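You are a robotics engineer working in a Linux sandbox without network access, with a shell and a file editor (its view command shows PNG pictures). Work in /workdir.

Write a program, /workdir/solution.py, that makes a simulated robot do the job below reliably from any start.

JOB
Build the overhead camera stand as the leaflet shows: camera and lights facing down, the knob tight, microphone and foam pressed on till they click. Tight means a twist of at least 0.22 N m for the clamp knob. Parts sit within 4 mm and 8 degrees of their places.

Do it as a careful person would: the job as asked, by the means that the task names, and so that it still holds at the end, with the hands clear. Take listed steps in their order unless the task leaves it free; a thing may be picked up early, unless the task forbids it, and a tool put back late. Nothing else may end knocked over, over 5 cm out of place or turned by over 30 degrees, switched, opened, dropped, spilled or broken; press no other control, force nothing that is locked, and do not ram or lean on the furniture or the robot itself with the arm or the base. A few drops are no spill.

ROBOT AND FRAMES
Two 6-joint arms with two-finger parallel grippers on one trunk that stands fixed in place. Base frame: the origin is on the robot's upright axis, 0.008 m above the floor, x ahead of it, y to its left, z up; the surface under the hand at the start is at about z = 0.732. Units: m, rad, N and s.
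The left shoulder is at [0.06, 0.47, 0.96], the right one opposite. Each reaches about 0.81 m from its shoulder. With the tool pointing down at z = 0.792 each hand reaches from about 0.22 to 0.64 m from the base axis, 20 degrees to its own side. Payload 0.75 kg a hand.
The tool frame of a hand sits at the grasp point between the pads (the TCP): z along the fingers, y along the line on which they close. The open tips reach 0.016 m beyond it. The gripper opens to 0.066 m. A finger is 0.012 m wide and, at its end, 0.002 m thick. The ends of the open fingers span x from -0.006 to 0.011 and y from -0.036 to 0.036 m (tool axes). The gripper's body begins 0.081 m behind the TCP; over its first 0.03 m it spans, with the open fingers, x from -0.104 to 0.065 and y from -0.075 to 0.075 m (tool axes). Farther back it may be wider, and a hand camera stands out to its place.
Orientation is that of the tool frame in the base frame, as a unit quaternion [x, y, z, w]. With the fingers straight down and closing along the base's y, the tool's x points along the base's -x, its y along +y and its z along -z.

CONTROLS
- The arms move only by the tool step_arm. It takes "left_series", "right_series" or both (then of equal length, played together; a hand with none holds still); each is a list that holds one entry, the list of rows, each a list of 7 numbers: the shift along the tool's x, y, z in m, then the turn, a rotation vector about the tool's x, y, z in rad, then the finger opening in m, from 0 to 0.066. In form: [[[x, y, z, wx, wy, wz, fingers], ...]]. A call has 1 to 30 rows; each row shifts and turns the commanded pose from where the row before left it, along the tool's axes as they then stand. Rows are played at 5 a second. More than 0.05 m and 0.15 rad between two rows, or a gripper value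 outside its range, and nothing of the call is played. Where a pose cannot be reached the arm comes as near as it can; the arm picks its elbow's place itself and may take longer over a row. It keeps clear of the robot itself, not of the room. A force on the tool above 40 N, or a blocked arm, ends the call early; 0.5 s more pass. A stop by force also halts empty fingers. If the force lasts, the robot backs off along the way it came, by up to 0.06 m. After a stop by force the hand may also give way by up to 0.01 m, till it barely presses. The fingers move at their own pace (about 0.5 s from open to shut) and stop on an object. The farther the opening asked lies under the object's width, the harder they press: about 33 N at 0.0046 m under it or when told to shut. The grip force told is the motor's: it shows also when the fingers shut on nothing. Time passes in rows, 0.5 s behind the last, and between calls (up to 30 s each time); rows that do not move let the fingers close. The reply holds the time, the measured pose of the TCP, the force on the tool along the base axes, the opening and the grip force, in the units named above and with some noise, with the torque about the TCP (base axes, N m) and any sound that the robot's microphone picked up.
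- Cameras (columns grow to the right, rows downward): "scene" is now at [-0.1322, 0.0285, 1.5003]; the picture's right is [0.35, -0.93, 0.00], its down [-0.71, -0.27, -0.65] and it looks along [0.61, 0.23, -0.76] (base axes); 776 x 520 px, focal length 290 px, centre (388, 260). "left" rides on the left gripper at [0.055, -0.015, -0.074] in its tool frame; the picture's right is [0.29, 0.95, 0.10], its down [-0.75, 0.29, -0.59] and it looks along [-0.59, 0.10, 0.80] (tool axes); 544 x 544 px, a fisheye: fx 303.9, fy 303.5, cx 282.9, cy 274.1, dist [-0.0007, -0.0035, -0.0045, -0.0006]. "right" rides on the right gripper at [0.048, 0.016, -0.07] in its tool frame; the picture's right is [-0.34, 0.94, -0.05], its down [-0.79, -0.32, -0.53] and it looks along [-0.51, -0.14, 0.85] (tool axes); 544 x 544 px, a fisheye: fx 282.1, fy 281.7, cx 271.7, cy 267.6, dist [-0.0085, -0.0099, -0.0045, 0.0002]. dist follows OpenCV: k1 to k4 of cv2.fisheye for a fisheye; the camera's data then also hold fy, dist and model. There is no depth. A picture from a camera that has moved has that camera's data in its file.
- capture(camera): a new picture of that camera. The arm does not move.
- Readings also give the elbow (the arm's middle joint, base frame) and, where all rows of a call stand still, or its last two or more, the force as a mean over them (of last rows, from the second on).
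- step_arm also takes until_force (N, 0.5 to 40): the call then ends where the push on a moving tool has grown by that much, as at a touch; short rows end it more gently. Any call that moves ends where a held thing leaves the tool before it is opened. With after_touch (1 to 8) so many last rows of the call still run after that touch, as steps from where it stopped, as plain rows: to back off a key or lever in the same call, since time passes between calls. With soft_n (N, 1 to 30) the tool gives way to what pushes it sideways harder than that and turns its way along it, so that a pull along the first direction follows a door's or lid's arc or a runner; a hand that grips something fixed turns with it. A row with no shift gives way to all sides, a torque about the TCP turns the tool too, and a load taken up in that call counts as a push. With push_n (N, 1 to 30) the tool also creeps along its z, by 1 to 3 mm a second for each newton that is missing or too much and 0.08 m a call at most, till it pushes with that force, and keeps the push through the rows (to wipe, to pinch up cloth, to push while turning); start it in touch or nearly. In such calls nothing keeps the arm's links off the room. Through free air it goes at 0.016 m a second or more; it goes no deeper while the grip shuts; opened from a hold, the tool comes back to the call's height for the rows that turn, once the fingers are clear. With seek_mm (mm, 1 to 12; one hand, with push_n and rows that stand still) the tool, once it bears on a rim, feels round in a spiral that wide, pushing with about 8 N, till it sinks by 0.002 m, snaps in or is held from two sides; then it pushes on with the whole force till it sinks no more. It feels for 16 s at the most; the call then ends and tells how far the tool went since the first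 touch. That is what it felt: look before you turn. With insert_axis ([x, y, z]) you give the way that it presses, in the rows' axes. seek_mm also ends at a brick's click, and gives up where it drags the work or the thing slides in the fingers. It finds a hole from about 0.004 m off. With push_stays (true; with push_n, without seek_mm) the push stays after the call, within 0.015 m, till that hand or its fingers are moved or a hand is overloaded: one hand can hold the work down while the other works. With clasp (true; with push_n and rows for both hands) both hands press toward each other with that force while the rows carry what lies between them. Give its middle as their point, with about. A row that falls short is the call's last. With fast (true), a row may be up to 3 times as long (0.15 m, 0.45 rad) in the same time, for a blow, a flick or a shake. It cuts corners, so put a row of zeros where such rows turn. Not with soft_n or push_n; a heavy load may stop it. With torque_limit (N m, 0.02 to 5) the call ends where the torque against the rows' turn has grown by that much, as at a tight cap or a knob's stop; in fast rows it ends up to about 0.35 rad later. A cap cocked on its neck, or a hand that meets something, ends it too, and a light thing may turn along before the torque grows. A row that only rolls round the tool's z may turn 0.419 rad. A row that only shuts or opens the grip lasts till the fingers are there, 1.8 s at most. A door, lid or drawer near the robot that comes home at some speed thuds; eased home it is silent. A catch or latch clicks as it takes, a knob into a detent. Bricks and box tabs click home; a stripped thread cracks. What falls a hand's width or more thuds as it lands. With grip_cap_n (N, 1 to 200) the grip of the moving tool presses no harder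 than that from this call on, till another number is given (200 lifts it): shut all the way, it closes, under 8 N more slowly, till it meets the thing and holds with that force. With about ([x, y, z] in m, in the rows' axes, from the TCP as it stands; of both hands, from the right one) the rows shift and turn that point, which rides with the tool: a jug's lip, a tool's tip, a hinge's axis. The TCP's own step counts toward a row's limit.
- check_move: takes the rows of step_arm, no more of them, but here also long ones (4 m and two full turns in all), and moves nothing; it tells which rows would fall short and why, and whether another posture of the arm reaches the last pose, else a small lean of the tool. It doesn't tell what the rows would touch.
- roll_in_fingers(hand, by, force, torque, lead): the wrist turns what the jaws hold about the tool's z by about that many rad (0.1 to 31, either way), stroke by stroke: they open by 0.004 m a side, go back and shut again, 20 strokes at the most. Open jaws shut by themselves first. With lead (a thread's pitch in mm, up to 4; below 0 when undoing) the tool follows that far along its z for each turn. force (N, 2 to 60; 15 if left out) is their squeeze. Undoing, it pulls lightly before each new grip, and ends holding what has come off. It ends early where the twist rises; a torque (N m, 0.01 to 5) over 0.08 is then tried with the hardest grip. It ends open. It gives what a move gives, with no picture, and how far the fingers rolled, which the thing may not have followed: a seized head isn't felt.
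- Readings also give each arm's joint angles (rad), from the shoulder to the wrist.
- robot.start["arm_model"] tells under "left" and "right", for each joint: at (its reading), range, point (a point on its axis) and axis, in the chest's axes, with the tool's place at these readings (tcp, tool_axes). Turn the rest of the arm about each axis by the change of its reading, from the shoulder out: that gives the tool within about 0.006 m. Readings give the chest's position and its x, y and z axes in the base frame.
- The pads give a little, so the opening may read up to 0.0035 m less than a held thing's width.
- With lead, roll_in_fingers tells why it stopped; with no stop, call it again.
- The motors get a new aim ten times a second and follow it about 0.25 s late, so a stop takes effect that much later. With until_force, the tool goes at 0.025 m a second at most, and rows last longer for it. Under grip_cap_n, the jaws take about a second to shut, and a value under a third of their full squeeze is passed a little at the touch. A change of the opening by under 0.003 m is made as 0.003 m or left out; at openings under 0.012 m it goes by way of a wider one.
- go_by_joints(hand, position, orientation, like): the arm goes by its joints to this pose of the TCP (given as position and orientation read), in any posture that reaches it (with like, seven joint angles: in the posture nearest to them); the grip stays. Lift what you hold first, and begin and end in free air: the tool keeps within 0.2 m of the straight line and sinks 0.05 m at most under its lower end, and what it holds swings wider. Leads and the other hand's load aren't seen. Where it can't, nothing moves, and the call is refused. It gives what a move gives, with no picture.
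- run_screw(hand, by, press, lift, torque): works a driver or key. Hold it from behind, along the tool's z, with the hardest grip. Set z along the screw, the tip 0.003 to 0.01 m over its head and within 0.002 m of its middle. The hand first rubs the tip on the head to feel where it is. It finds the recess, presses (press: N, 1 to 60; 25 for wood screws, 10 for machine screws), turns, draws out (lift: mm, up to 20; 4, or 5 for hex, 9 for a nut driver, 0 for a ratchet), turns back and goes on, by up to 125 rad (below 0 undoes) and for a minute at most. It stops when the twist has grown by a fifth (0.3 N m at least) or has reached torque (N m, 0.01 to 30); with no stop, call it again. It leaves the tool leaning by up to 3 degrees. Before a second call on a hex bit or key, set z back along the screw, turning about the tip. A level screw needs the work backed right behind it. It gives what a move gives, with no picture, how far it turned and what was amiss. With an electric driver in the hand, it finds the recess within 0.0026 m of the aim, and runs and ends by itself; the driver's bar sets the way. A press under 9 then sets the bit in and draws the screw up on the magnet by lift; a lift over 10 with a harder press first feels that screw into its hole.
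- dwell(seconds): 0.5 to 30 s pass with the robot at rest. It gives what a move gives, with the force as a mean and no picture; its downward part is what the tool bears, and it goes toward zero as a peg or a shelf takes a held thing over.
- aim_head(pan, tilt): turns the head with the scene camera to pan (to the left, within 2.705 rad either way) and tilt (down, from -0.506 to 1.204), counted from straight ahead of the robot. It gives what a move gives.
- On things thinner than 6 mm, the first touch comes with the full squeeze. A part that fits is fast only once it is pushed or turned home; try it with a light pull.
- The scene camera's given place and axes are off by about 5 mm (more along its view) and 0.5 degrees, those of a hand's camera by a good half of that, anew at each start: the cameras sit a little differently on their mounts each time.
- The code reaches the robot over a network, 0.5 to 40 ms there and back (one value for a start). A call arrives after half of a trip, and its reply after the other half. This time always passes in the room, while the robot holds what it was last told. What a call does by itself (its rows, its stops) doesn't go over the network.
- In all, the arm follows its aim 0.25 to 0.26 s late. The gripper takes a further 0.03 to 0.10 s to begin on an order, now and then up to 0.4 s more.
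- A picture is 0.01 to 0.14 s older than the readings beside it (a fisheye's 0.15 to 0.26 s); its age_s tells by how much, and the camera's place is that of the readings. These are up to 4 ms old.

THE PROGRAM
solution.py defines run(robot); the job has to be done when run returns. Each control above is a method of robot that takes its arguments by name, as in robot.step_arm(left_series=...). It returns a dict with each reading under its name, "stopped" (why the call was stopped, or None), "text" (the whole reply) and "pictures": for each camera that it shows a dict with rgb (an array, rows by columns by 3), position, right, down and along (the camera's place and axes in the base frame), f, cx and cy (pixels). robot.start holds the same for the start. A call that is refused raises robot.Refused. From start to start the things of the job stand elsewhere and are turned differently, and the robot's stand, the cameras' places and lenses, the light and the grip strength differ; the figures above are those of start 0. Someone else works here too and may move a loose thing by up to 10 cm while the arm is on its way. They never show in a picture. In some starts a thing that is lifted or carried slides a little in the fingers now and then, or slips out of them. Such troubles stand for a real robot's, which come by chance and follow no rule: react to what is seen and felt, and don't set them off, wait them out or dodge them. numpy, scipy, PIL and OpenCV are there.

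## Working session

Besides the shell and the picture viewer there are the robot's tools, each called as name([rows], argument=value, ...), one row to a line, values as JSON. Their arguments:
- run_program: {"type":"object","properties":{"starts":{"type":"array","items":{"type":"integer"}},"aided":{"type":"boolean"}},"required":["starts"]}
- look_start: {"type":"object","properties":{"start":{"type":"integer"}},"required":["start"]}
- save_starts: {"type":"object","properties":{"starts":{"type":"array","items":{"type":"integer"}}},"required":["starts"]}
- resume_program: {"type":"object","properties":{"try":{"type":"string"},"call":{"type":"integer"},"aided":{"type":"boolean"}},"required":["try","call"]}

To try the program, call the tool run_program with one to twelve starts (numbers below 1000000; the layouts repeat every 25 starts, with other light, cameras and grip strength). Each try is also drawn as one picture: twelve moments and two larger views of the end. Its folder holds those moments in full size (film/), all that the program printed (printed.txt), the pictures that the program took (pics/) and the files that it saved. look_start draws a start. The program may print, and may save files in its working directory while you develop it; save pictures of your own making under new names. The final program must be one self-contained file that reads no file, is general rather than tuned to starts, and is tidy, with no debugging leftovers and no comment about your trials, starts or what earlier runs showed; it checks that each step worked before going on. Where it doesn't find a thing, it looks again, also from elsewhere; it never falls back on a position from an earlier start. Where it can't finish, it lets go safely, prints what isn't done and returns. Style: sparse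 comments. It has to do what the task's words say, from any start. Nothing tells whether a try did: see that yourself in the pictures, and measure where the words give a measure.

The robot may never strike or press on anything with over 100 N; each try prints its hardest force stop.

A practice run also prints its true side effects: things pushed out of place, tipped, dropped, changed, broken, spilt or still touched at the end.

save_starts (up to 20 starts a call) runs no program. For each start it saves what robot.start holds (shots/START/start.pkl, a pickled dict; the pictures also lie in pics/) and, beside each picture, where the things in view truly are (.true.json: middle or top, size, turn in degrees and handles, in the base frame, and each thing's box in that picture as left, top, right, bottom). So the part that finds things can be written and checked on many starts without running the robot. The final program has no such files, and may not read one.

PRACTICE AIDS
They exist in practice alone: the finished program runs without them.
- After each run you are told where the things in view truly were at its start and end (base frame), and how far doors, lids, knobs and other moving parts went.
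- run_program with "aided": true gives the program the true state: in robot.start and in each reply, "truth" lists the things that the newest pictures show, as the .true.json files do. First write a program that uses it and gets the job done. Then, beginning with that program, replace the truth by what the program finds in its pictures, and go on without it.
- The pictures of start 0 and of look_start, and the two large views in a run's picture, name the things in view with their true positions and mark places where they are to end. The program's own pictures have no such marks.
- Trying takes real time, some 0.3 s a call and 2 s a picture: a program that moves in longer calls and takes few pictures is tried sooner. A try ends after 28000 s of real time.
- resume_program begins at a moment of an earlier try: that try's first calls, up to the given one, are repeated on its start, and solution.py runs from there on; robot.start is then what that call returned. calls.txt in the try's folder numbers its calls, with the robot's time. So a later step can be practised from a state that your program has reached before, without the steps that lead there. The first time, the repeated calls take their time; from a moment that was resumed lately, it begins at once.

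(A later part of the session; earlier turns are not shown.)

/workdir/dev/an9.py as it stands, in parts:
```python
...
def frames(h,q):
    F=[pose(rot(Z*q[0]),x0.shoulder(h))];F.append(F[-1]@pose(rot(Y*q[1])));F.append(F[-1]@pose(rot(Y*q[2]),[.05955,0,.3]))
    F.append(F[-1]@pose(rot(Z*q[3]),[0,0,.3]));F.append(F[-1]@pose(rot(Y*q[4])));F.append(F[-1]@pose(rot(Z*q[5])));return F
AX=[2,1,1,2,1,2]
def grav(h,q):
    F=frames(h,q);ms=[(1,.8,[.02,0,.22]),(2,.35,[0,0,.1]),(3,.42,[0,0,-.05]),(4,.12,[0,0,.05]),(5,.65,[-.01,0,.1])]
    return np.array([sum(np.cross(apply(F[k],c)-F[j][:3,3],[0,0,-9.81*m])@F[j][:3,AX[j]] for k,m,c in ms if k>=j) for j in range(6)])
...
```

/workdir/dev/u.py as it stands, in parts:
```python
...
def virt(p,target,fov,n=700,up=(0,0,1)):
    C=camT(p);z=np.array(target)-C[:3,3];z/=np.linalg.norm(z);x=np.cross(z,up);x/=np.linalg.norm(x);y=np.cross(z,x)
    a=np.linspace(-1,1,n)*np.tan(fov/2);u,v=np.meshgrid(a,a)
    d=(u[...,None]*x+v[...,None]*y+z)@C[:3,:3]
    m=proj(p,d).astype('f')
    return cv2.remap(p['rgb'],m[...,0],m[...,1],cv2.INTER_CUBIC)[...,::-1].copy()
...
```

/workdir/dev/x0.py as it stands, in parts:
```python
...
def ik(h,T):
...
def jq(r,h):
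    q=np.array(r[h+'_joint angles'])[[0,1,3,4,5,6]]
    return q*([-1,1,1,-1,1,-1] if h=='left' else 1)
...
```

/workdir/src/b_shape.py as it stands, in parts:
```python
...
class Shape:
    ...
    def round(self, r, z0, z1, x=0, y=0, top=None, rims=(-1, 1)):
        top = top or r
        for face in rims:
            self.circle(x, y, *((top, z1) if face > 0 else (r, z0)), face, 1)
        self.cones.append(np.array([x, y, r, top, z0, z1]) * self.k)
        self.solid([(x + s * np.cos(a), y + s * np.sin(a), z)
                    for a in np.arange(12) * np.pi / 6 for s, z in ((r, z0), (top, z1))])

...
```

```bash
cd /workdir && cat dev/x0.py dev/v0.py dev/models.py
```

```text
import numpy as np, cv2, time, pickle, os
from scipy.spatial.transform import Rotation as Rot
np.set_printoptions(suppress=True,linewidth=200)
def T_(R=None,p=None):
    T=np.eye(4)
    if R is not None: T[:3,:3]=R
    if p is not None: T[:3,3]=p
    return T
def rv(v): return Rot.from_rotvec(v).as_matrix()
def lg(R): return Rot.from_matrix(R).as_rotvec()
def rz(a): return rv([0,0,a])
def ry(a): return rv([0,a,0])
def rx(a): return rv([a,0,0])
inv=np.linalg.inv
DOWN=np.diag([-1.,1,-1])
SIDE={'left':1,'right':-1}
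LO=np.array([-3.054,-1.815,0.30,-3.054,-1.8326,-3.054]);HI=np.array([3.054,1.2217,3.1067,3.054,2.199,3.054])
L1=np.hypot(0.05955,0.3);A1=np.arctan2(0.05955,0.3);L2=0.3;L3=0.1998
def shoulder(h): return np.array([0.06,0.47*SIDE[h],0.96])
def fk(h,q):
    R=rz(q[0])@ry(q[1]); p=shoulder(h)+R@[0.05955,0,0.3]
    R=R@ry(q[2]); p=p+R@[0,0,L2]
    R=R@rz(q[3])@ry(q[4])@rz(q[5])
    return T_(R,p+R@[0,0,L3])
def ik(h,T):
    w=T[:3,3]-L3*T[:3,2]-shoulder(h)
    q0=np.arctan2(w[1],w[0]); r=np.hypot(w[0],w[1]); d=np.linalg.norm(w)
    c=(d*d-L1*L1-L2*L2)/(2*L1*L2)
    if abs(c)>1: return None
    e=np.arccos(c); q2=e+A1
    q1=np.arctan2(r,w[2])-np.arctan2(L2*np.sin(e),L1+L2*np.cos(e))-A1
    M=(rz(q0)@ry(q1+q2)).T@T[:3,:3]
    q=np.array([q0,q1,q2,np.arctan2(M[1,2],M[0,2]),np.arccos(np.clip(M[2,2],-1,1)),np.arctan2(M[2,1],-M[2,0])])
    return q
def okq(q): return q is not None and (q>LO).all() and (q<HI).all()
def jq(r,h):
    q=np.array(r[h+'_joint angles'])[[0,1,3,4,5,6]]
    return q*([-1,1,1,-1,1,-1] if h=='left' else 1)
def pose(r,h): return T_(Rot.from_quat(r[h+'_orientation']).as_matrix(),r[h+'_position'])
def camT(p): return T_(np.stack([p['right'],p['down'],p['along']],1),p['position'])
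class X:
    def __init__(s,robot):
        s.r=robot; s.last=robot.start
        s.cmd={h:pose(s.last,h) for h in SIDE}
        s.cam={h:inv(s.cmd[h])@camT(s.last['pictures'][h]) for h in SIDE}
        s.w={'left':0.066,'right':0.066}
        s.log=[];s.mv=[]
    def rows(s,Ts,w):
        out=[]
        for A,B in zip(Ts,Ts[1:]):
            D=inv(A)@B; out.append([float(v) for v in list(D[:3,3])+list(lg(D[:3,:3]))+[w]])
        return out
    def go(s,h,B,w=None,hold=0,joint=False,quiet=False,ds=0.04,**k):
        if w is not None: s.w[h]=w
        A=s.cmd[h]
        if not okq(ik(h,B)): print('UNREACH',h,B[:3,3],ik(h,B)); return None
        n=1
        while 1:
            t=np.linspace(0,1,n+1)
            if joint:
                qa,qb=ik(h,A),ik(h,B); Ts=[fk(h,qa+(qb-qa)*u) for u in t]
            else:
                r=lg(A[:3,:3].T@B[:3,:3]); Ts=[T_(A[:3,:3]@rv(r*u),A[:3,3]+u*(B[:3,3]-A[:3,3])) for u in t]
            rows=s.rows(Ts,s.w[h]); a=np.array(rows)
            if np.linalg.norm(a[:,:3],axis=1).max()<ds and np.linalg.norm(a[:,3:6],axis=1).max()<0.14: break
            n+=1
        rows+=[[0]*6+[s.w[h]]]*hold
        t=time.time()
        for i in range(0,len(rows),30):
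            s.last=s.r.step_arm(**{h+'_series':[rows[i:i+30]]},**k)
        s.cmd[h]=B.copy()
        P=pose(s.last,h)
        s.mv.append((h,B.copy(),{k:v for k,v in s.last.items() if k not in('pictures','truth')}))
        extra=[l for l in s.last['text'].split('\n') if not l.startswith(('time_s','left_','right_','chest','head')) and 'joints allow' not in l]
        if not quiet or extra: print(h,'go',B[:3,3].round(3),'err mm',((P[:3,3]-B[:3,3])*1000).round(1),'dq',((ik(h,P)-ik(h,B))*1000).round(0),s.last['stopped'],s.last[h+'_wrist_force'],s.last[h+'_width'],round(time.time()-t,2),extra)
        return s.last
    def cap(s,c,tag=''):
        r=s.r.capture(camera=c)
        s.log.append((tag,c,{k:v for k,v in r.items()},{k:v for k,v in s.last.items() if k!='pictures'}))
        return r
    def view(s,h,target,dist,elev,az=0,roll=0):
        """camera at dist from target, looking down by elev, azimuth relative to radial"""
        target=np.array(target,float); d=target-shoulder(h); a=np.arctan2(d[1],d[0])+az
        v=np.array([np.cos(a)*np.cos(elev),np.sin(a)*np.cos(elev),-np.sin(elev)])
        R=rz(a)@ry(-(np.pi/2-elev))@DOWN@rz(roll)@ry(0.25)
        return T_(R,target-v*dist-R@s.cam[h][:3,3])
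    def save(s):
        pickle.dump((s.log,s.mv),open('log.pkl','wb'))
import os
os.environ['OPENBLAS_NUM_THREADS']='1'
import pickle,time,sys
exec(open('/workdir/src/a_geom.py').read());exec(open('/workdir/src/b_shape.py').read())
np.set_printoptions(suppress=True,linewidth=200,precision=3)
class View:
    def __init__(s,p):
        s.p=p;s.rgb=p['rgb'];s.f=np.array([p['f'],p.get('fy',p['f'])]);s.c=np.array([p['cx'],p['cy']]);s.dist=p.get('dist')
        s.T=pose(Rotation.from_matrix(np.stack([p['right'],p['down'],p['along']],1)).as_matrix(),p['position'])
        s.im=cv2.GaussianBlur(s.rgb.astype('f'),(0,0),0.7)
        vv,uu=np.ogrid[:s.rgb.shape[0],:s.rgb.shape[1]]
        s.valid=np.hypot((uu-s.c[0])/s.f[0],(vv-s.c[1])/s.f[1])<(0.96 if s.dist is not None else 9)
        s.block=[]
    def project(s,P):
        if s.dist is None: return P[...,:2]/np.maximum(P[...,2:],1e-3)*s.f+s.c
        r=np.hypot(P[...,0],P[...,1]);t=np.arctan2(r,P[...,2]);k=s.dist;t2=t*t
        return P[...,:2]*(t*(1+t2*(k[0]+t2*(k[1]+t2*(k[2]+t2*k[3]))))/np.maximum(r,1e-9))[...,None]*s.f+s.c
    def inside(s,uv):
        h,w=s.valid.shape;u=uv[...,0].astype(int);v=uv[...,1].astype(int)
        return (u>3)&(v>3)&(u<w-4)&(v<h-4)&s.valid[v.clip(0,h-1),u.clip(0,w-1)]
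    def sample(s,uv):
        uv=uv.astype('f');return cv2.remap(s.im,uv[...,0],uv[...,1],cv2.INTER_CUBIC,borderMode=cv2.BORDER_REPLICATE)
    def visible(s,shape,M):
        e=shape.seen_from(inv(M)[:3,3]);P=apply(M,e[:,:3])
        ok=s.inside(s.project(P))&(P[:,2]>0.01)&~hidden(s.block,np.zeros(3),P,0.002)
        return e[ok]
    def search(s,shape,M,R):
        e=s.visible(shape,M)
        if len(e)<6: return None
        uv=s.project(apply(M,e[:,:3]));t=unit(s.project(apply(M,e[:,:3]+1e-4*e[:,3:6]))-uv);n=t[:,::-1]*[1,-1]
        o=np.arange(-R-3,R+4)
        g=uv[:,None]+o[:,None]*n[:,None]
        pr=sum(s.sample(g+k*t[:,None]) for k in(-1.5,0,1.5))/3
        d=norm(pr[:,3:-1]-pr[:,1:-3],axis=2);b=pr.mean(2)
        rd=np.maximum(2*b[:,2:-2]-b[:,:-4]-b[:,4:],0)*1.3
        d=np.where(e[:,12:13]>0,rd,d)
        a,m,c=d[:,:-2],d[:,1:-1],d[:,2:]
        pk=(m>a)&(m>=c)
        off=o[3:-3]+np.clip((a-c)/(2*(a-2*m+c)-1e-6),-.5,.5)
        rel=m/(5+0.06*b[:,3:-3])
        w=pk*rel**2/(1+rel**2)*(m/(m.max(1,keepdims=True)+1e-6))**0.5
        i=np.argsort(-w,1)[:,:3]
        return e,uv,n,np.take_along_axis(off,i,1),np.take_along_axis(w,i,1)
def jac(v,M,P,n):
    Q=apply(M,P);uv=v.project(Q)
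    g=np.stack([((v.project(Q+1e-5*M[:3,k])-uv)*n).sum(1) for k in range(3)],1)/1e-5
    return uv,np.c_[g,np.cross(P,g)]
def fit(v,shape,M,sig=(0.01,)*3+(0.05,)*3,ranges=(10,6,3,2),M0=None):
    M0=M.copy() if M0 is None else M0;A=adjoint(pose(p=-shape.middle));L=A.T@np.diag(1/np.array(sig)**2)@A
    for R in ranges:
        r=v.search(shape,M,R)
        if r is None: return M,0,None
        e,uv0,n,off,w0=r
        for sg in (R*.6,R*.45,R*.3,R*.3):
            uv,J=jac(v,M,e[:,:3],n)
            res=off-((uv-uv0)*n).sum(1)[:,None]
            w=w0*np.exp(-.5*(res/sg)**2);k=w.argmax(1)[:,None]
            w=np.take_along_axis(w,k,1)[:,0];res=np.take_along_axis(res,k,1)[:,0]
            W=w/(sg*1.5)**2
            H=J.T@(J*W[:,None])
            M=M@step(np.linalg.solve(H+L,J.T@(W*res)+L@gap(M,M0)))
    tgt=uv0+n*np.take_along_axis(off,k,1)
    return M,w.mean(),dict(e=e,uv=tgt,n=n,w=w,H=H,res=res)
def slide(v,shape,M,R=30):
    "image-plane shift search"
    e=v.visible(shape,M)
    if len(e)<6: return M,0
    e=e[::max(1,len(e)//150)]
    uv=v.project(apply(M,e[:,:3]));t=unit(v.project(apply(M,e[:,:3]+1e-4*e[:,3:6]))-uv);n=t[:,::-1]*[1,-1]
    if not hasattr(v,'tens'):
        im=cv2.GaussianBlur(v.im,(0,0),0.6);b=im.mean(2,keepdims=True)
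        gx=cv2.Sobel(im,-1,1,0)/4/(6+.08*b);gy=cv2.Sobel(im,-1,0,1)/4/(6+.08*b)
        xx,yy,xy=(gx*gx).sum(2),(gy*gy).sum(2),(gx*gy).sum(2)
        v.tens=cv2.GaussianBlur(np.dstack([xx-yy,2*xy])/(1+xx+yy)[...,None],(0,0),1.2)
    o=np.stack(np.meshgrid(*[np.arange(-R,R+1,2)]*2),-1).reshape(-1,2)
    g=(uv[None]+o[:,None]).astype('f')
    a=cv2.remap(v.tens,g[...,0],g[...,1],cv2.INTER_NEAREST)
    sc=(a*np.c_[n[:,0]**2-n[:,1]**2,2*n[:,0]*n[:,1]]).sum(2).mean(1)
    d=o[sc.argmax()];c=apply(M,e[:,:3].mean(0));u0=v.project(c)
    J=np.stack([(v.project(c+1e-5*k)-u0)/1e-5 for k in np.eye(3)],1)
    return moved(M,np.linalg.pinv(J)@d),sc.max()
def draw(v,items,crop=True,size=380):
    k=3;im=cv2.resize(v.rgb[...,::-1],None,fx=k,fy=k,interpolation=cv2.INTER_CUBIC);im=(255*(im/255.)**.7).astype('u1');al=[]
    for sh,M in items:
        uv=(v.project(apply(M,v.visible(sh,M)[:,:3]))+.5)*k-.5;al.append(uv)
    al=np.vstack(al) if al else np.zeros((0,2))
    if crop and len(al): c=(al.min(0)+al.max(0))/2;r=(al.max(0)-al.min(0)).max()/2+30
    else: c=np.array(im.shape[1::-1])/2;r=c.max()
    z=size/2/r
    im=cv2.warpAffine(im,np.array([[z,0,size/2-z*c[0]],[0,z,size/2-z*c[1]]]),(size,size))
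    for u in (al-c)*z+size/2: cv2.circle(im,(int(u[0]*16),int(u[1]*16)),10,(0,255,0),-1,cv2.LINE_AA,4)
    return im
def grid(ims,c):
    ims=list(ims)
    while len(ims)%c: ims.append(ims[0]*0)
    return np.vstack([np.hstack(ims[i:i+c]) for i in range(0,len(ims),c)])
from v0 import *
PAR={
'fingers':dict(w=66,zt=14.5,xa=-1,xb=9.5,xc=-14.6,xd=18,t0=.2,t1=20,y0=-0.7,ys=3.,ys2=3,kw=0),
'stand base':dict(y1=25,so=18,hi=10.7,top=68,g0=-35,bx=63,by=0,bw=29,bh=20,bt=3,bz=13,pw=100,pl=180,pz=8,gx0=-80,gx1=80,g1=-131,hz=65,gz=8),
'post':dict(w=10,l=153,n=6,l2=208,r=4,l3=222.7),
'lamp yoke':dict(h=14,hz=22,hi=6.5,bx=92,by=-28,bz=10,ax=68,az=8,ry=-75,rw=22,rz=8,rr=16),
'boom':dict(h=14,hz=22,hi=6.5,bw=12,bz=8,e=72,py=60,pr=4,pz=32,my=-46,mr=3.3,mz=18,cw=33,ch=22,cz=8,wz=13,wt=3,lx=13,lr=12.5),
'spacer block':dict(hi=6.5,z=14),
'washer':dict(hi=4.4,z=3),
'counterweight':dict(hi=4.5,z=18),
'clamp knob':dict(hi=4.3,z=8),
'puck light':dict(z=10,lr=15,b=5,top=28,rt=19,zt=26),
'spare battery':dict(h=16,z=18,lx=9,ly=4),
'camera':dict(h=20,z0=8,x0=-25,x1=15,y=16,bx=22,by=10,br=3),
'microphone':dict(l=26,r=5.5,l2=38,l3=36),
'foam windshield':dict(z=20,rt=9,top=25),
}
def make(name,s,**kw):
    class P: pass
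    p=P();p.__dict__.update(PAR[name]);p.__dict__.update(kw)
    m=Shape(s,{'stand base':3,'lamp yoke':3,'boom':2.5,'post':2.5}.get(name,1.5))
    if name=='stand base':
        m.box(-p.pw,p.pw,p.y1-p.pl,p.y1,12-p.pz,12);m.box(-p.so,p.so,-p.so,p.so,12,p.top);m.outline(-p.hi,p.hi,-p.hi,p.hi,p.hz);m.solids[1]=m.solids[1]+[0,0,0,.003]*(m.solids[1][:,2:3]>.9)
        for x in np.linspace(p.gx0,p.gx1,9): m.segment((x,-144,p.gz),(x,-20,p.gz),line=True)
        for y in np.linspace(p.g0,p.g1,6): m.segment((-92,y,p.gz),(92,y,p.gz),line=True)
        for k in(-1,1):
            m.box(p.bx+k*p.bw,p.bx+k*(p.bw-p.bt),p.by-p.bh,p.by+p.bh,12,p.bz,False)
            for j in(-1,1): m.box(p.bx+k*(p.bw-p.bt),p.bx+k*13,p.by+j*p.bh,p.by+j*(p.bh-p.bt),12,p.bz,False)
    if name=='post':
        m.box(-10,10,-10,10,0,p.l);m.box(-p.n,p.n,-p.n,p.n,p.l,p.l2,False);m.round(p.r,p.l2,p.l3,rims=(1,))
    if name=='lamp yoke':
        m.box(-p.h,p.h,-p.h,p.h,0,p.hz);m.outline(-p.hi,p.hi,-p.hi,p.hi,p.hz);m.box(-p.bx,p.bx,p.by,-p.h,0,p.bz)
        for k in(-1,1):
            m.box(k*p.ax,k*p.bx,p.ry+p.rw,p.by,0,p.az);m.box(k*80-p.rw,k*80+p.rw,p.ry-p.rw,p.ry+p.rw,0,p.rz);m.circle(k*80,p.ry,p.rr,p.rz)
    if name=='boom':
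        m.box(-p.h,p.h,-p.h,p.h,0,p.hz);m.outline(-p.hi,p.hi,-p.hi,p.hi,p.hz);m.box(-p.bw,p.bw,p.h,p.e,0,p.bz);m.box(-p.bw,p.bw,-100+p.ch,-p.h,0,p.bz)
        m.round(p.pr,p.bz,p.pz,0,p.py,rims=(1,));m.round(p.mr,p.bz,p.mz,0,p.my,rims=(1,))
        m.box(-p.cw,p.cw,-100-p.ch,-100+p.ch,0,p.cz);m.circle(p.lx,-100,p.lr,p.cz)
        for k in(-1,1):
            m.box(k*p.cw,k*(p.cw-p.wt),-100-p.ch,-100+p.ch,p.cz,p.wz,False)
            for j in(-1,1): m.box(k*(p.cw-p.wt),k*15,-100+j*p.ch,-100+j*(p.ch-p.wt),p.cz,p.wz,False)
    if name=='spacer block': m.box(-14,14,-14,14,14-p.z,14);m.outline(-p.hi,p.hi,-p.hi,p.hi,14)
    if name=='washer': m.round(12,3-p.z,3);m.circle(0,0,p.hi,3)
    if name=='counterweight': m.round(19,18-p.z,18);m.circle(0,0,p.hi,18)
    if name=='clamp knob':
        m.prism([17*rot(Z*a*np.pi/3)[:2,0] for a in range(6)],p.z,20);m.circle(0,0,p.hi,20);m.round(9,0,p.z,rims=(-1,))
    if name=='puck light':
        m.round(20,p.z,p.zt,rims=(-1,));m.round(20,p.zt,p.top,top=p.rt,rims=(1,));m.round(p.lr,0,p.z,rims=(-1,));m.circle(0,0,p.b,28)
    if name=='spare battery': m.box(-25,25,-p.h,p.h,18-p.z,18);m.outline(-p.lx,p.lx,-p.ly,p.ly,18)
    if name=='camera':
        m.box(-28.5,28.5,-p.h,p.h,p.z0,30.5);m.outline(p.x0,p.x1,-p.y,p.y,31);m.circle(p.bx,p.by,p.br,31);m.round(11,0,p.z0,13,0,rims=(-1,))
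    if name=='microphone': m.round(9,0,p.l);m.round(p.r,p.l,p.l3,rims=(-1,));m.round(p.r,p.l3,p.l2,top=4,rims=(1,));m.circle(0,0,3.6,0,-1)
    if name=='foam windshield': m.round(12,0,p.z);m.round(12,p.z,p.top,top=p.rt,rims=(1,))
    if name=='fingers':
        for k in(-1,1):
            V=lambda x,y,z:np.array([x,k*(y+p.w/2*(1+p.kw/33)),z])
            a,b,c,d=V(p.xa,p.y0,p.zt),V(p.xb,p.y0,p.zt),V(p.xc,p.ys2,-30),V(p.xd,p.ys,-30)
            e,f=V(p.xb,p.t0,p.zt),V(p.xd,p.t1,-30)
            ns=unit(np.cross(Y,b-d));no=unit(np.cross(e-f,X))*k
            m.segment(a,c,-k*Y,-X);m.segment(b,d,-k*Y,ns);m.segment(e,f,ns,no);m.segment(a,b,-k*Y,Z)
            m.solid([a,b,c,d,e,f,V(p.xa,p.t0,p.zt),V(p.xc,p.t1,-30)])
            m.solid([V(x,y,z) for x,z in((-16,-54),(-16,-80),(21,-42),(29,-51),(30,-56),(23,-80)) for y in(0,19)])
            m.solid([c,d,f,V(21,0,-42),V(21,17,-42),V(-16,0,-54),V(-16,17,-54)])
    if name=='fingers':
        e=m.edges;m.finish();m.edges=e;return m
    return m.finish()

def refine(name,groups,free,its=((5,3),(3,2),(2,2),(2,2)),minw=0.3):
    """groups: list of dict(M,M0,sig,views=[(pic,s,kw,block)])"""
    for rg in its:
        A=np.eye(len(free))*0.3;B=np.zeros(len(free));sc=[];cache={}
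        for g in groups:
            H=0;b=0;ws=[]
            for pic,s,kw,block in g['views']:
                key=(s,tuple(kw.items()))
                if key not in cache: cache[key]=[make(name,s,**kw)]+[make(name,s,**{**kw,k:PAR[name][k]+1e-3}) for k in free]
                sh=cache[key];v=View(pic);v.block=block;M=g['M']
                if len(g['views'])==1: M=g['M']=fit(v,sh[0],M,g['sig'],rg[:1],g['M0'])[0]
                r=v.search(sh[0],M,rg[0]+1)
                if r is None: continue
                e,uv0,n,off,w0=r;sg=rg[1]*.5
                w=w0*np.exp(-.5*(off/sg)**2);k=w.argmax(1)[:,None];w=np.take_along_axis(w,k,1)[:,0];res=np.take_along_axis(off,k,1)[:,0]
                uv,J=jac(v,M,e[:,:3],n);eye=inv(M)[:3,3];Jp=[]
                from scipy.spatial import cKDTree
                for s2 in sh[1:]:
                    e2=s2.seen_from(eye);d,i=cKDTree(e2[:,:3]).query(e[:,:3])
                    Jp.append(((e2[i,:3]-e[:,:3])*J[:,:3]).sum(1)*(d<5e-6)/1e-3)
                J=np.c_[J,np.array(Jp).T];W=w/(sg*1.5)**2;H=H+J.T@(J*W[:,None]);b=b+J.T@(W*res);ws.append(w.mean())
            g['sc']=np.mean(ws) if ws else 0;sc.append(g['sc']);g['H']=None
            if g['sc']<minw: continue
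            Ad=adjoint(pose(p=-sh[0].middle));L=Ad.T@np.diag(1/np.array(g['sig'])**2)@Ad;H[:6,:6]+=L;b[:6]+=L@gap(g['M'],g['M0'])
            K=np.linalg.inv(H[:6,:6]);A+=H[6:,6:]-H[6:,:6]@K@H[:6,6:];B+=b[6:]-H[6:,:6]@K@b[:6];g['H']=(K,H,b)
        d=np.linalg.solve(A,B)
        for k,x in zip(free,d): PAR[name][k]+=x
        for g in groups:
            if g['H']: K,H,b=g['H'];g['M']=g['M']@step(K@(b[:6]-H[:6,6:]@d))
    print(name,'score %.2f'%np.median(sc),' '.join('%s=%.2f(%.2f)'%(k,PAR[name][k],s) for k,s in zip(free,np.sqrt(np.diag(np.linalg.inv(A))))),flush=True)
    old=pickle.load(open('/workdir/tmp/par.pkl','rb')) if os.path.exists('/workdir/tmp/par.pkl') else {}
    old[name]=PAR[name];pickle.dump(old,open('/workdir/tmp/par.pkl','wb'))
if os.path.exists('/workdir/tmp/par.pkl'):
    for k,v in pickle.load(open('/workdir/tmp/par.pkl','rb')).items(): PAR[k].update(v)
for v in PAR.values():
    for k in v: v[k]=v[k]+0.00371
def rpose(r,h): return pose(Rotation.from_quat(r[h+'_orientation']).as_matrix(),r[h+'_position'])
```

View /workdir/start0/pics/000_scene.png

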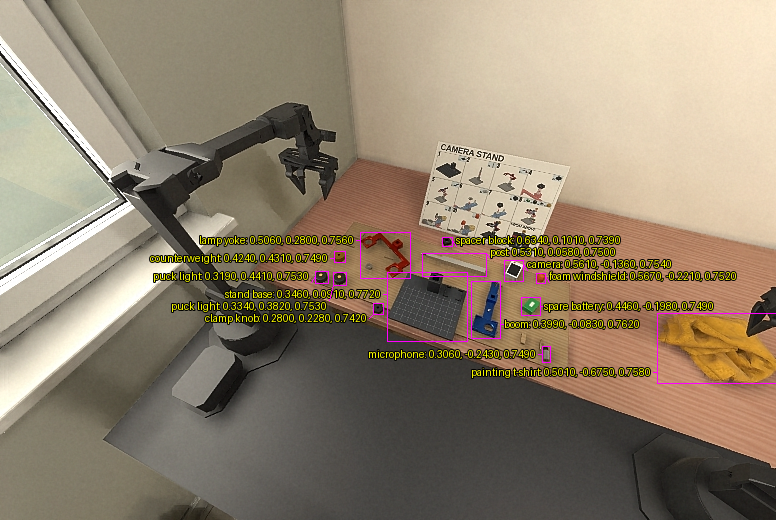

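```bash
cd /workdir && ls runs/005_start0 runs/005_start0/pics runs/006_start0/pics | head -80; cat dev/u.py dev/e1.py dev/an9.py; python3 -c "
import pickle,pprint
p=pickle.load(open('tmp/par.pkl','rb'))
for k,v in p.items(): print(k,{a:round(float(b),2) for a,b in v.items()})"
```

```text
runs/005_start0:
calls.txt
film
film.png
log.pkl
pics
printed.txt
solution.py

runs/005_start0/pics:
000_left.json
000_left.png
000_right.json
000_right.png
000_scene.json
000_scene.png
002_right.json
002_right.png
005_right.json
005_right.png
007_right.json
007_right.png
011_left.json
011_left.png
014_left.json
014_left.png
016_left.json
016_left.png

runs/006_start0/pics:
000_left.json
000_left.png
000_right.json
000_right.png
000_scene.json
000_scene.png
004_scene.json
004_scene.png
008_left.json
008_left.png
013_left.json
013_left.png
018_left.json
018_left.png
022_left.json
022_left.png
027_left.json
027_left.png
032_left.json
032_left.png
037_left.json
037_left.png
041_left.json
041_left.png
046_left.json
046_left.png
051_left.json
051_left.png
056_left.json
056_left.png
060_left.json
060_left.png
065_left.json
065_left.png
070_left.json
070_left.png
075_left.json
075_left.png
080_left.json
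080_left.png
084_left.json
084_left.png
089_left.json
089_left.png
096_right.json
096_right.png
101_right.json
101_right.png
106_right.json
106_right.png
import sys; sys.path.insert(0,'/workdir/dev')
from x0 import *
def proj(p,P):
    P=np.asarray(P,float)
    if 'dist' not in p: return P[...,:2]/P[...,2:]*p['f']+[p['cx'],p['cy']]
    r=np.hypot(P[...,0],P[...,1]);t=np.arctan2(r,P[...,2]);k=p['dist'];t2=t*t
    s=t*(1+t2*(k[0]+t2*(k[1]+t2*(k[2]+t2*k[3]))))/np.maximum(r,1e-9)
    return np.stack([P[...,0]*s*p['f']+p['cx'],P[...,1]*s*p['fy']+p['cy']],-1)
def virt(p,target,fov,n=700,up=(0,0,1)):
    C=camT(p);z=np.array(target)-C[:3,3];z/=np.linalg.norm(z);x=np.cross(z,up);x/=np.linalg.norm(x);y=np.cross(z,x)
    a=np.linspace(-1,1,n)*np.tan(fov/2);u,v=np.meshgrid(a,a)
    d=(u[...,None]*x+v[...,None]*y+z)@C[:3,:3]
    m=proj(p,d).astype('f')
    return cv2.remap(p['rgb'],m[...,0],m[...,1],cv2.INTER_CUBIC)[...,::-1].copy()
def grid(ims,c):
    ims=list(ims)
    while len(ims)%c: ims.append(ims[0]*0)
    return np.vstack([np.hstack(ims[i:i+c]) for i in range(0,len(ims),c)])
def ortho(p,T,z,ext,k=4,s=1):
    xs=np.arange(ext[0],ext[1],1/k);ys=np.arange(ext[3],ext[2],-1/k)
    u,v=np.meshgrid(xs,ys);M=inv(camT(p))@T
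    P=np.stack([u,v,0*u+z],-1)*s/1000@M[:3,:3].T+M[:3,3]
    m=proj(p,P).astype('f');im=cv2.remap(p['rgb'],m[...,0],m[...,1],cv2.INTER_CUBIC)[...,::-1].copy()
    im=(255*(im/255.)**0.7).astype('u1')
    for x in range(-200,200,10):
        if ext[0]<x<ext[1]: c=int((x-ext[0])*k);cv2.line(im,(c,0),(c,8),(0,255,255));(x%20==0) and cv2.putText(im,str(x),(c-10,20),0,.4,(0,255,255))
        if ext[2]<x<ext[3]: c=int((ext[3]-x)*k);cv2.line(im,(0,c),(8,c),(0,255,255));(x%20==0) and cv2.putText(im,str(x),(10,c+4),0,.4,(0,255,255))
    return im
def run(robot):
    x=X(robot); t0=time.time(); rng=np.random.default_rng(1)
    b=[t for t in robot.start['truth'] if t['name']=='stand base'][0]; c=np.array(b['centre'])
    for h in SIDE: x.go(h,fk(h,np.array([0.1*SIDE[h],-0.2,1.7,0,1.5,0])),joint=True,quiet=True)
    robot.aim_head(pan=0,tilt=0.9); x.cap('scene')
    for h in SIDE:
        home=x.cmd[h].copy()
        x.go(h,T_(rz(-SIDE[h]*0.9)@ry(0.2)@DOWN,[0.45,c[1]+0.3*SIDE[h],0.86]),joint=True,quiet=True)
        for w in (0.066,0.04,0.02,0.0):
            x.go(h,x.cmd[h],w=w,hold=3,quiet=True); x.cap(h,'fing')
        x.w[h]=0.066
        n=0
        while n<30:
            a=np.arctan2(*(c-shoulder(h))[1::-1])
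            p=c+[rng.uniform(-.15,.12),SIDE[h]*rng.uniform(-.05,.25),rng.uniform(.08,.28)]
            R=rz(a)@ry(-rng.uniform(-.15,.7))@rx(rng.uniform(-.3,.3))@DOWN@rz(rng.uniform(-2.8,2.8)*(1 if n>14 else .3))
            T=T_(R,p);q=ik(h,T)
            if not okq(q) or q[4]<.45 or q[2]<.55: continue
            v=inv(T@x.cam[h])@np.r_[c-[0,0,.03],1]
            if np.arctan2(np.hypot(v[0],v[1]+.25*v[2]),v[2])>.55: continue
            qa=ik(h,x.cmd[h])
            if min(fk(h,qa+(q-qa)*u)[2,3] for u in np.linspace(0,1,9))<c[2]+.07: continue
            n+=1
            x.go(h,T,joint=True,hold=2,quiet=True); x.cap(h,'kin')
        T0=T_(rz(a)@ry(-.3)@DOWN,c+[-.03,SIDE[h]*.05,.1]); q0=ik(h,T0)
        x.go(h,T0,joint=True,hold=2,quiet=True); x.cap(h,'back')
        for j in range(6):
            for sg in(1,-1):
                for d in (.06,0):
                    q=q0.copy(); q[j]+=sg*d*(1 if j<3 else 2)
                    x.go(h,fk(h,q),joint=True,hold=1,quiet=True)
                x.cap(h,('back',j,sg))
        for ax in(0,2):
            for d in list(range(0,20,2))+list(range(20,-10,-2)):
                T=T0.copy(); T[ax,3]+=d/1000
                x.go(h,T,quiet=True)
        x.go(h,home,joint=True,quiet=True)
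    x.save(); print(t0,time.time()-t0,len(x.log))
from models import *
import x0
from scipy.optimize import least_squares
res=pickle.load(open('/workdir/tmp/kin.pkl','rb'));HE=pickle.load(open('/workdir/tmp/he.pkl','rb'))
def frames(h,q):
    F=[pose(rot(Z*q[0]),x0.shoulder(h))];F.append(F[-1]@pose(rot(Y*q[1])));F.append(F[-1]@pose(rot(Y*q[2]),[.05955,0,.3]))
    F.append(F[-1]@pose(rot(Z*q[3]),[0,0,.3]));F.append(F[-1]@pose(rot(Y*q[4])));F.append(F[-1]@pose(rot(Z*q[5])));return F
AX=[2,1,1,2,1,2]
def grav(h,q):
    F=frames(h,q);ms=[(1,.8,[.02,0,.22]),(2,.35,[0,0,.1]),(3,.42,[0,0,-.05]),(4,.12,[0,0,.05]),(5,.65,[-.01,0,.1])]
    return np.array([sum(np.cross(apply(F[k],c)-F[j][:3,3],[0,0,-9.81*m])@F[j][:3,AX[j]] for k,m,c in ms if k>=j) for j in range(6)])
if __name__=='__main__':
  for name in sys.argv[1:]:
    print(name)
    for st in (4,11,13):
      for h in('left','right'):
        rs=[r for r in res if r['st']==st and r['h']==h and r['tag']=='kin' and r['sc']>.68]
        Q=[x0.ik(h,r['camT']@HE[st,h][0]) for r in rs];G=[grav(h,q) for q in Q]
        def err(x):
            out=[]
            for r,q,g in zip(rs,Q,G):
                dq=x[:6]+x[18:24]*g*('g' in name)+x[24:30]*(q-np.mean(Q,0))*('k' in name)+(x[30:36]*np.sin(q)+x[36:42]*np.cos(q))*('s' in name)+(x[42:48]*np.sin(2*q)+x[48:54]*np.cos(2*q))*('2' in name)+x[54:60]*np.tanh(g/.05)*('b' in name)
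                T=x0.fk(h,q+dq)@step(x[6:12])
                M=r['M'].copy();M[:3,3]*=1+x[60]
                out.append(gap(r['B']@step(x[12:18])@inv(M)@HE[st,h][1],T))
            return np.array(out)
        sg=np.r_[[.05]*6,[.003]*3,[.02]*3,[.003]*3,.002,.002,.006,[.02]*42,.003]
        o=least_squares(lambda x:np.r_[(err(x)/([.0005]*3+[.002]*3)).ravel(),x/sg],np.zeros(61),max_nfev=3,method='lm')
        e=err(o.x);print(st,h,len(rs),(e.std(0)*1000).round(2),'off',(o.x[:6]*1000).round(0),'tool',(o.x[6:12]*1000).round(1),'B',(o.x[12:18]*1000).round(1),'g',(o.x[18:24]*1000).round(1),'k',(o.x[24:30]*1000).round(0) if 'k' in name else '','b',(o.x[54:60]*1000).round(1) if 'b' in name else '')
fingers {'w': 66.0, 'zt': 15.98, 'xa': -1.47, 'xb': 8.57, 'xc': -17.65, 'xd': 17.23, 't0': 1.44, 't1': 22.75, 'y0': -0.11, 'ys': 4.78, 'ys2': 4.31, 'kw': 0.0}
stand base {'y1': 27.53, 'so': 18.59, 'hi': 10.0, 'top': 67.22, 'g0': -31.98, 'bx': 62.04, 'by': -0.04, 'bw': 28.12, 'bh': 19.52, 'bt': 1.02, 'bz': 17.51, 'pw': 99.62, 'pl': 179.22, 'pz': 9.19, 'gx0': -80.0, 'gx1': 80.0, 'g1': -131.84, 'hz': 66.13, 'gz': 12.0}
post {'w': 10.0, 'l': 150.39, 'n': 6.01, 'l2': 207.05, 'r': 3.71, 'l3': 222.7}
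lamp yoke {'h': 13.96, 'hz': 21.36, 'hi': 6.16, 'bx': 91.98, 'by': -27.95, 'bz': 7.09, 'ax': 67.95, 'az': 7.13, 'ry': -74.85, 'rw': 21.91, 'rz': 6.65, 'rr': 15.44}
boom {'h': 13.91, 'hz': 21.38, 'hi': 6.08, 'bw': 11.95, 'bz': 7.37, 'e': 69.38, 'py': 55.62, 'pr': 3.3, 'pz': 30.21, 'my': -47.77, 'mr': 3.23, 'mz': 16.29, 'cw': 32.74, 'ch': 23.64, 'cz': 6.34, 'wz': 13.26, 'wt': 2.67, 'lx': 12.29, 'lr': 12.45}
spacer block {'hi': 6.15, 'z': 13.5}
washer {'hi': 4.26, 'z': 0.03}
counterweight {'hi': 4.48, 'z': 18.86}
clamp knob {'hi': 4.15, 'z': 8.05}
puck light {'z': 9.24, 'lr': 14.82, 'b': 5.08, 'top': 26.62, 'rt': 19.74, 'zt': 25.32}
spare battery {'h': 15.91, 'z': 16.88, 'lx': 10.32, 'ly': 4.75}
camera {'h': 19.86, 'z0': 8.11, 'x0': -25.34, 'x1': 15.59, 'y': 16.23, 'bx': 21.87, 'by': 9.07, 'br': 3.13}
microphone {'l': 26.28, 'r': 5.93, 'l2': 39.85, 'l3': 37.89}
foam windshield {'z': 17.26, 'rt': 8.91, 'top': 23.32}
```

```bash
cd /workdir/dev && cat > /tmp/lf.py <<'E'
import sys; sys.path.insert(0,'/workdir/dev')
from u import *
L=pickle.load(open('/workdir/runs/005_start0/log.pkl','rb'))
if isinstance(L,tuple): L=L[0]
import json
tr=json.load(open('/workdir/shots/0/pics/000_scene.true.json')) if os.path.exists('/workdir/shots/0/pics/000_scene.true.json') else None
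print(os.listdir('/workdir/shots/0'), os.listdir('/workdir/shots/0/pics'))
print(json.dumps(tr)[:3000])
for tag,c,r,last in L: print(tag,c,r['pictures'][c]['position'])
E
python3 /tmp/lf.py
```

```text
['start.pkl', 'pics'] ['000_scene.png', '000_left.json', '000_left.png', '000_scene.json', '000_scene.true.json', '000_right.true.json', '000_right.png', '000_left.true.json', '000_right.json']
{"time_s": 0.0, "things": [{"name": "stand base", "centre": [0.346, 0.091, 0.772], "size": [0.195, 0.176, 0.066], "yaw": -92.0, "tilt": 1, "foot_top_z": [0.737, 0.807], "box": [387, 272, 467, 341]}, {"name": "post", "centre": [0.531, 0.058, 0.75], "size": [0.02, 0.02, 0.218], "yaw": -45.0, "tilt": 90, "foot_top_z": [0.74, 0.759], "box": [422, 253, 486, 276]}, {"name": "lamp yoke", "centre": [0.506, 0.28, 0.756], "size": [0.199, 0.108, 0.021], "yaw": -124.0, "tilt": 3, "foot_top_z": [0.74, 0.773], "box": [360, 232, 410, 278]}, {"name": "spacer block", "centre": [0.634, 0.101, 0.739], "size": [0.027, 0.027, 0.014], "yaw": -54.0, "tilt": 0, "foot_top_z": [0.732, 0.746], "box": [442, 237, 452, 246]}, {"name": "boom", "centre": [0.399, -0.083, 0.762], "size": [0.064, 0.189, 0.031], "yaw": -93.0, "tilt": 0, "foot_top_z": [0.747, 0.778], "box": [471, 281, 500, 338]}, {"name": "washer", "centre": [0.42, 0.317, 0.748], "size": [0.023, 0.023, 0.003], "yaw": -105.0, "tilt": 0, "foot_top_z": [0.747, 0.75]}, {"name": "counterweight", "centre": [0.424, 0.431, 0.749], "size": [0.037, 0.037, 0.018], "yaw": -122.0, "tilt": 0, "foot_top_z": [0.74, 0.757], "box": [334, 251, 345, 262]}, {"name": "camera", "centre": [0.561, -0.136, 0.754], "size": [0.057, 0.039, 0.03], "yaw": -13.0, "tilt": 13, "foot_top_z": [0.733, 0.775], "box": [504, 260, 523, 281]}, {"name": "puck light", "centre": [0.334, 0.382, 0.753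], "size": [0.039, 0.039, 0.027], "yaw": -172.0, "tilt": 0, "foot_top_z": [0.74, 0.767], "box": [333, 272, 346, 285]}, {"name": "puck light", "centre": [0.319, 0.441, 0.753], "size": [0.039, 0.039, 0.027], "yaw": 180.0, "tilt": 0, "foot_top_z": [0.74, 0.767], "box": [315, 271, 328, 283]}, {"name": "spare battery", "centre": [0.446, -0.198, 0.749], "size": [0.049, 0.031, 0.018], "yaw": -25.0, "tilt": 0, "foot_top_z": [0.74, 0.757], "box": [521, 297, 540, 315]}, {"name": "clamp knob", "centre": [0.28, 0.228, 0.742], "size": [0.033, 0.033, 0.02], "yaw": 5.0, "tilt": 0, "foot_top_z": [0.732, 0.752], "box": [373, 303, 383, 314]}, {"name": "microphone", "centre": [0.306, -0.243, 0.749], "size": [0.018, 0.018, 0.038], "yaw": 2.0, "tilt": 91, "foot_top_z": [0.74, 0.757], "box": [542, 346, 550, 362]}, {"name": "foam windshield", "centre": [0.567, -0.221, 0.752], "size": [0.023, 0.023, 0.024], "yaw": 4.0, "tilt": 0, "foot_top_z": [0.74, 0.764], "box": [536, 273, 545, 283]}, {"name": "painting t-shirt", "centre": [0.501, -0.675, 0.758], "corners": [[0.391, -0.636, 0.737], [0.435, -0.751, 0.763], [0.595, -0.77, 0.739], [0.539, -0.567, 0.74]], "top_z": 0.805, "own_corners": [[0.518, -0.684, 0.733], [0.486, -0.624, 0.733], [0.466, -0.587, 0.737], [0.564, -0.751, 0.733]], "lies_open": 0.24, "neck": [0.505, -0.56, 0.733], "box": [657, 313, 776, 383]}]}
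leaf right [ 0.573  -0.1392  1.0455]
leaf right [ 0.5962 -0.1443  0.8923]
leaf right [ 0.5441 -0.0747  0.9343]
leaf left [0.5597 0.1521 1.0756]
leaf left [0.6054 0.1438 0.897 ]
leaf left [0.5321 0.0784 0.9799]
```

```bash
cd /workdir/dev && cat > /tmp/lf.py <<'E'
import sys; sys.path.insert(0,'/workdir/dev')
from u import *
L=pickle.load(open('/workdir/runs/005_start0/log.pkl','rb'))
if isinstance(L,tuple): L=L[0]
P=[r['pictures'][c] for tag,c,r,last in L]
cv2.imwrite('/workdir/tmp/a.png',virt(P[5],[0.74,0.02,0.87],1.75,1300)[200:1150])
E
python3 /tmp/lf.py
```

```text
(no output)
```

View /workdir/tmp/a.png

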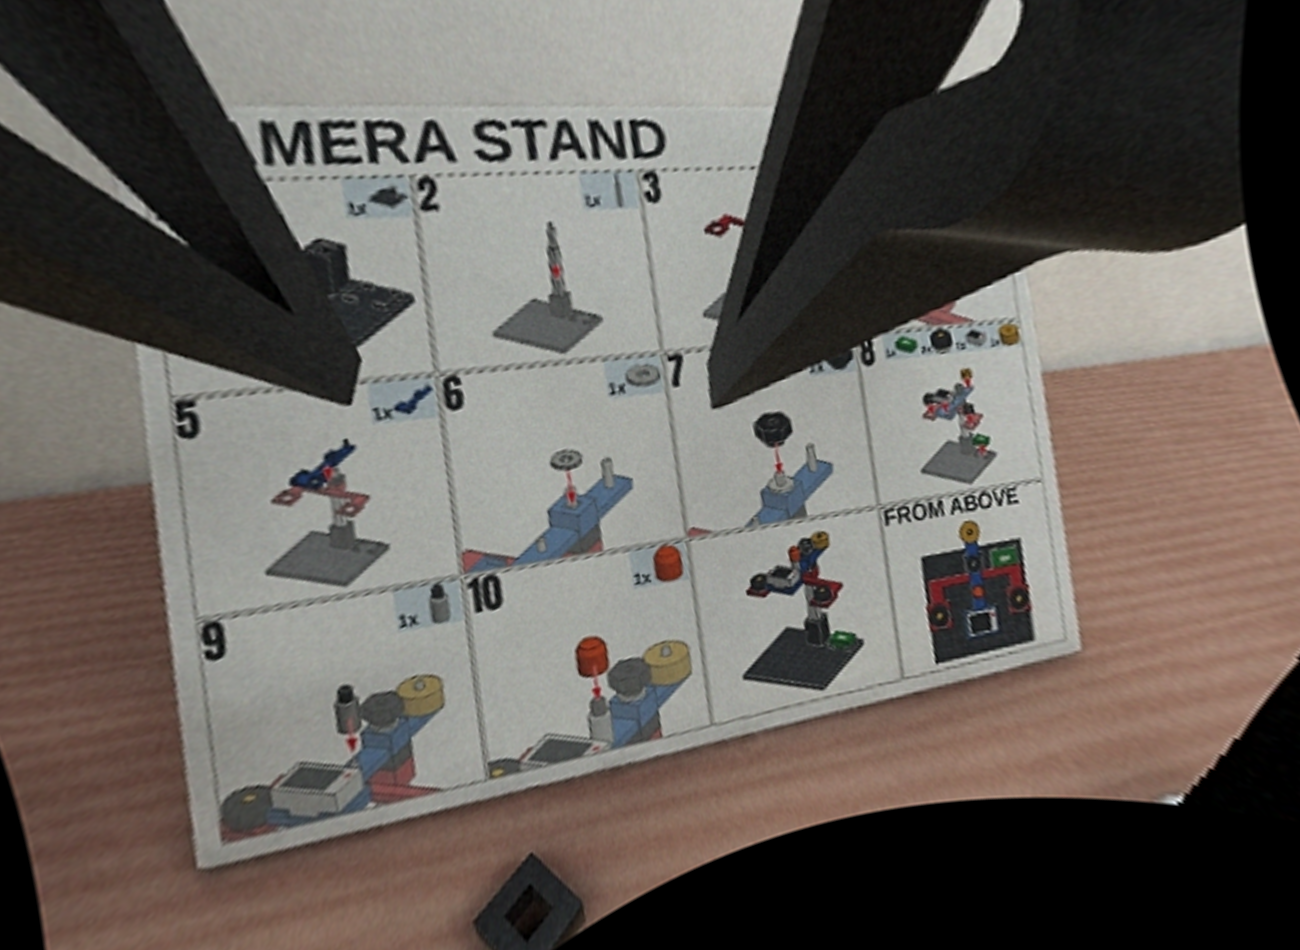

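```bash
cd /workdir/dev && cat > an10.py <<'E'
from an9 import *
for st in (4,11,13):
  log,mv=pickle.load(open(f'/workdir/runs/007_start{st}/log.pkl','rb'))
  for h in ('left','right'):
    D=[];prev=None
    for hh,B,r in mv:
        if hh!=h: continue
        q=x0.jq(r,h);c=x0.ik(h,B);F=frames(h,q);p=np.array(r[h+'_position'])
        f=np.array(r[h+'_wrist_force']);t=np.array(r[h+'_ft_torque'])
        tau=np.array([(np.cross(p-F[j][:3,3],f)+t)@F[j][:3,AX[j]] for j in range(6)])
        if 'out of reach' in r['text']: break
        if prev is not None: D.append((q-c,grav(h,q),tau,q-prev,q))
        prev=q
    D=np.array(D);print(st,h,len(D))
    if len(D)<20: continue
    for j in range(6):
        e,g,tau,dq,q=D[:,:,j].T
        A=np.c_[g,tau,1+0*g];x=np.linalg.lstsq(A,e,rcond=1e-6)[0]
        m=abs(dq)>.01;s=np.sign(dq);A2=np.c_[g,s,s*abs(g),1+0*g][m];x2=np.linalg.lstsq(A2,e[m],rcond=1e-6)[0]
        print('  j',j,'g range',g.min().round(2),g.max().round(2),'| g,tau,1:',(x*1000).round(2),'res %.2f'%((A@x-e).std()*1000),'| g,s,s|g|,1',(x2*1000).round(2),'res %.2f'%((A2@x2-e[m]).std()*1000))
E
python3 an10.py
```

```text
4 left 111
  j 0 g range 0.0 0.0 | g,tau,1: [ 0.    3.01 -0.25] res 3.97 | g,s,s|g|,1 [ 0.   -1.72  0.   -0.9 ] res 5.06
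  j 1 g range 2.19 9.22 | g,tau,1: [ 0.46  9.81 -0.32] res 9.94 | g,s,s|g|,1 [  4.08  -3.92  -1.47 -17.98] res 4.21
  j 2 g range 3.0 3.89 | g,tau,1: [  5.7    6.47 -18.46] res 5.71 | g,s,s|g|,1 [  7.36  -6.35   0.27 -24.14] res 8.70
  j 3 g range -0.22 0.25 | g,tau,1: [-0.11  6.88 12.58] res 5.23 | g,s,s|g|,1 [-20.26  -0.97 -13.3   13.69] res 7.28
  j 4 g range -0.07 0.36 | g,tau,1: [-4.64 -1.23  2.4 ] res 4.35 | g,s,s|g|,1 [-3.88 -1.14  0.45  2.87] res 6.02
  j 5 g range -0.04 0.02 | g,tau,1: [65.9  58.9  -4.15] res 5.41 | g,s,s|g|,1 [  80.82   -2.78 -146.67   -4.69] res 7.07
4 right 111
  j 0 g range 0.0 0.0 | g,tau,1: [0.   2.5  0.89] res 3.90 | g,s,s|g|,1 [ 0.   -0.19  0.   -0.43] res 5.50
  j 1 g range 3.58 8.89 | g,tau,1: [-2.07  3.69 14.25] res 11.24 | g,s,s|g|,1 [-0.33  8.11 -2.83  0.35] res 4.61
  j 2 g range 3.22 3.91 | g,tau,1: [ 15.72   6.02 -51.24] res 8.48 | g,s,s|g|,1 [ 14.79 -13.85   1.66 -45.94] res 9.14
  j 3 g range -0.29 0.27 | g,tau,1: [-13.74   1.52  -0.63] res 5.31 | g,s,s|g|,1 [-28.88  -0.45 -16.55   1.44] res 6.62
  j 4 g range -0.07 0.35 | g,tau,1: [ 4.99 -0.11 -2.33] res 5.47 | g,s,s|g|,1 [22.99 -2.51 13.54 -6.75] res 6.84
  j 5 g range -0.04 0.03 | g,tau,1: [-30.01  94.15  -2.43] res 5.30 | g,s,s|g|,1 [ -41.72   -2.74 -218.82   -4.08] res 6.78
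11 left 111
  j 0 g range 0.0 0.0 | g,tau,1: [ 0.    5.42 -0.76] res 4.04 | g,s,s|g|,1 [ 0.   -3.07  0.    0.47] res 3.08
  j 1 g range 2.47 8.74 | g,tau,1: [0.27 9.08 2.94] res 9.23 | g,s,s|g|,1 [ 2.58 -6.1  -0.84 -9.3 ] res 1.65
  j 2 g range 3.05 3.94 | g,tau,1: [  1.76   5.42 -12.55] res 4.18 | g,s,s|g|,1 [  3.46 -19.94   4.2  -15.18] res 3.74
  j 3 g range -0.25 0.25 | g,tau,1: [ 3.92 -5.34  1.86] res 4.68 | g,s,s|g|,1 [-16.35  -1.08 -14.56   2.01] res 6.04
  j 4 g range -0.07 0.38 | g,tau,1: [11.53  0.19  3.43] res 3.72 | g,s,s|g|,1 [ 1.99 -3.21  9.91  3.44] res 3.76
  j 5 g range -0.04 0.02 | g,tau,1: [-167.12   60.76   -2.85] res 4.19 | g,s,s|g|,1 [ -46.55   -3.48 -123.1    -0.99] res 4.09
11 right 111
  j 0 g range 0.0 0.0 | g,tau,1: [ 0.    3.66 -0.26] res 4.43 | g,s,s|g|,1 [ 0.   -3.21  0.   -1.2 ] res 3.02
  j 1 g range 3.64 9.1 | g,tau,1: [-2.03  6.35 17.18] res 9.56 | g,s,s|g|,1 [  2.52  -4.26  -1.08 -12.11] res 3.28
  j 2 g range 3.14 3.88 | g,tau,1: [  9.35   5.65 -31.36] res 4.34 | g,s,s|g|,1 [ 11.45  19.75  -6.94 -38.85] res 6.35
  j 3 g range -0.29 0.2 | g,tau,1: [-2.14  4.8  -3.16] res 5.26 | g,s,s|g|,1 [-6.36 -0.5  -5.89 -0.78] res 5.74
  j 4 g range -0.13 0.34 | g,tau,1: [-0.82 -0.34  0.73] res 3.95 | g,s,s|g|,1 [ -6.81   2.7  -25.06   0.43] res 5.10
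  j 5 g range -0.03 0.03 | g,tau,1: [-138.71   96.1     0.72] res 4.16 | g,s,s|g|,1 [-152.29   -6.01  163.27   -0.79] res 3.78
13 left 111
  j 0 g range 0.0 0.0 | g,tau,1: [ 0.    5.29 -0.88] res 4.55 | g,s,s|g|,1 [ 0.   -2.93  0.    0.16] res 4.15
  j 1 g range 2.3 8.33 | g,tau,1: [-0.42  6.89  3.63] res 9.63 | g,s,s|g|,1 [ 1.7  -3.85 -1.16 -7.5 ] res 3.47
  j 2 g range 2.91 3.88 | g,tau,1: [ 14.     6.13 -47.63] res 5.16 | g,s,s|g|,1 [ 13.15 -13.23   1.62 -44.13] res 5.08
  j 3 g range -0.2 0.24 | g,tau,1: [-3.84 14.19  2.96] res 5.03 | g,s,s|g|,1 [-10.79  -1.77  -5.18   1.5 ] res 6.48
  j 4 g range -0.08 0.38 | g,tau,1: [-10.59  -1.03   3.6 ] res 3.90 | g,s,s|g|,1 [-15.03  -3.12   1.54   3.77] res 4.51
  j 5 g range -0.04 0.02 | g,tau,1: [-60.98  82.38  -1.74] res 4.89 | g,s,s|g|,1 [ -55.86   -3.37 -217.32   -0.13] res 4.80
13 right 111
  j 0 g range 0.0 0.0 | g,tau,1: [0.   7.5  0.49] res 5.62 | g,s,s|g|,1 [ 0.   -4.09  0.    0.04] res 3.69
  j 1 g range 3.26 9.13 | g,tau,1: [-2.18  7.8  15.6 ] res 9.15 | g,s,s|g|,1 [  3.23 -14.57   0.52 -16.7 ] res 4.39
  j 2 g range 3.06 3.84 | g,tau,1: [-5.27  6.14 16.64] res 6.59 | g,s,s|g|,1 [ -1.6  -20.58   4.13   4.7 ] res 7.47
  j 3 g range -0.28 0.2 | g,tau,1: [-18.15   7.02  -2.46] res 5.66 | g,s,s|g|,1 [-19.95  -2.66   8.76  -0.56] res 6.29
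  j 4 g range -0.14 0.36 | g,tau,1: [22.81  0.61 -1.11] res 4.28 | g,s,s|g|,1 [ -0.87   4.3  -31.91   0.29] res 5.14
  j 5 g range -0.04 0.03 | g,tau,1: [-33.14  64.63   2.87] res 6.31 | g,s,s|g|,1 [-163.71   -6.15  262.01   -1.06] res 5.60
```

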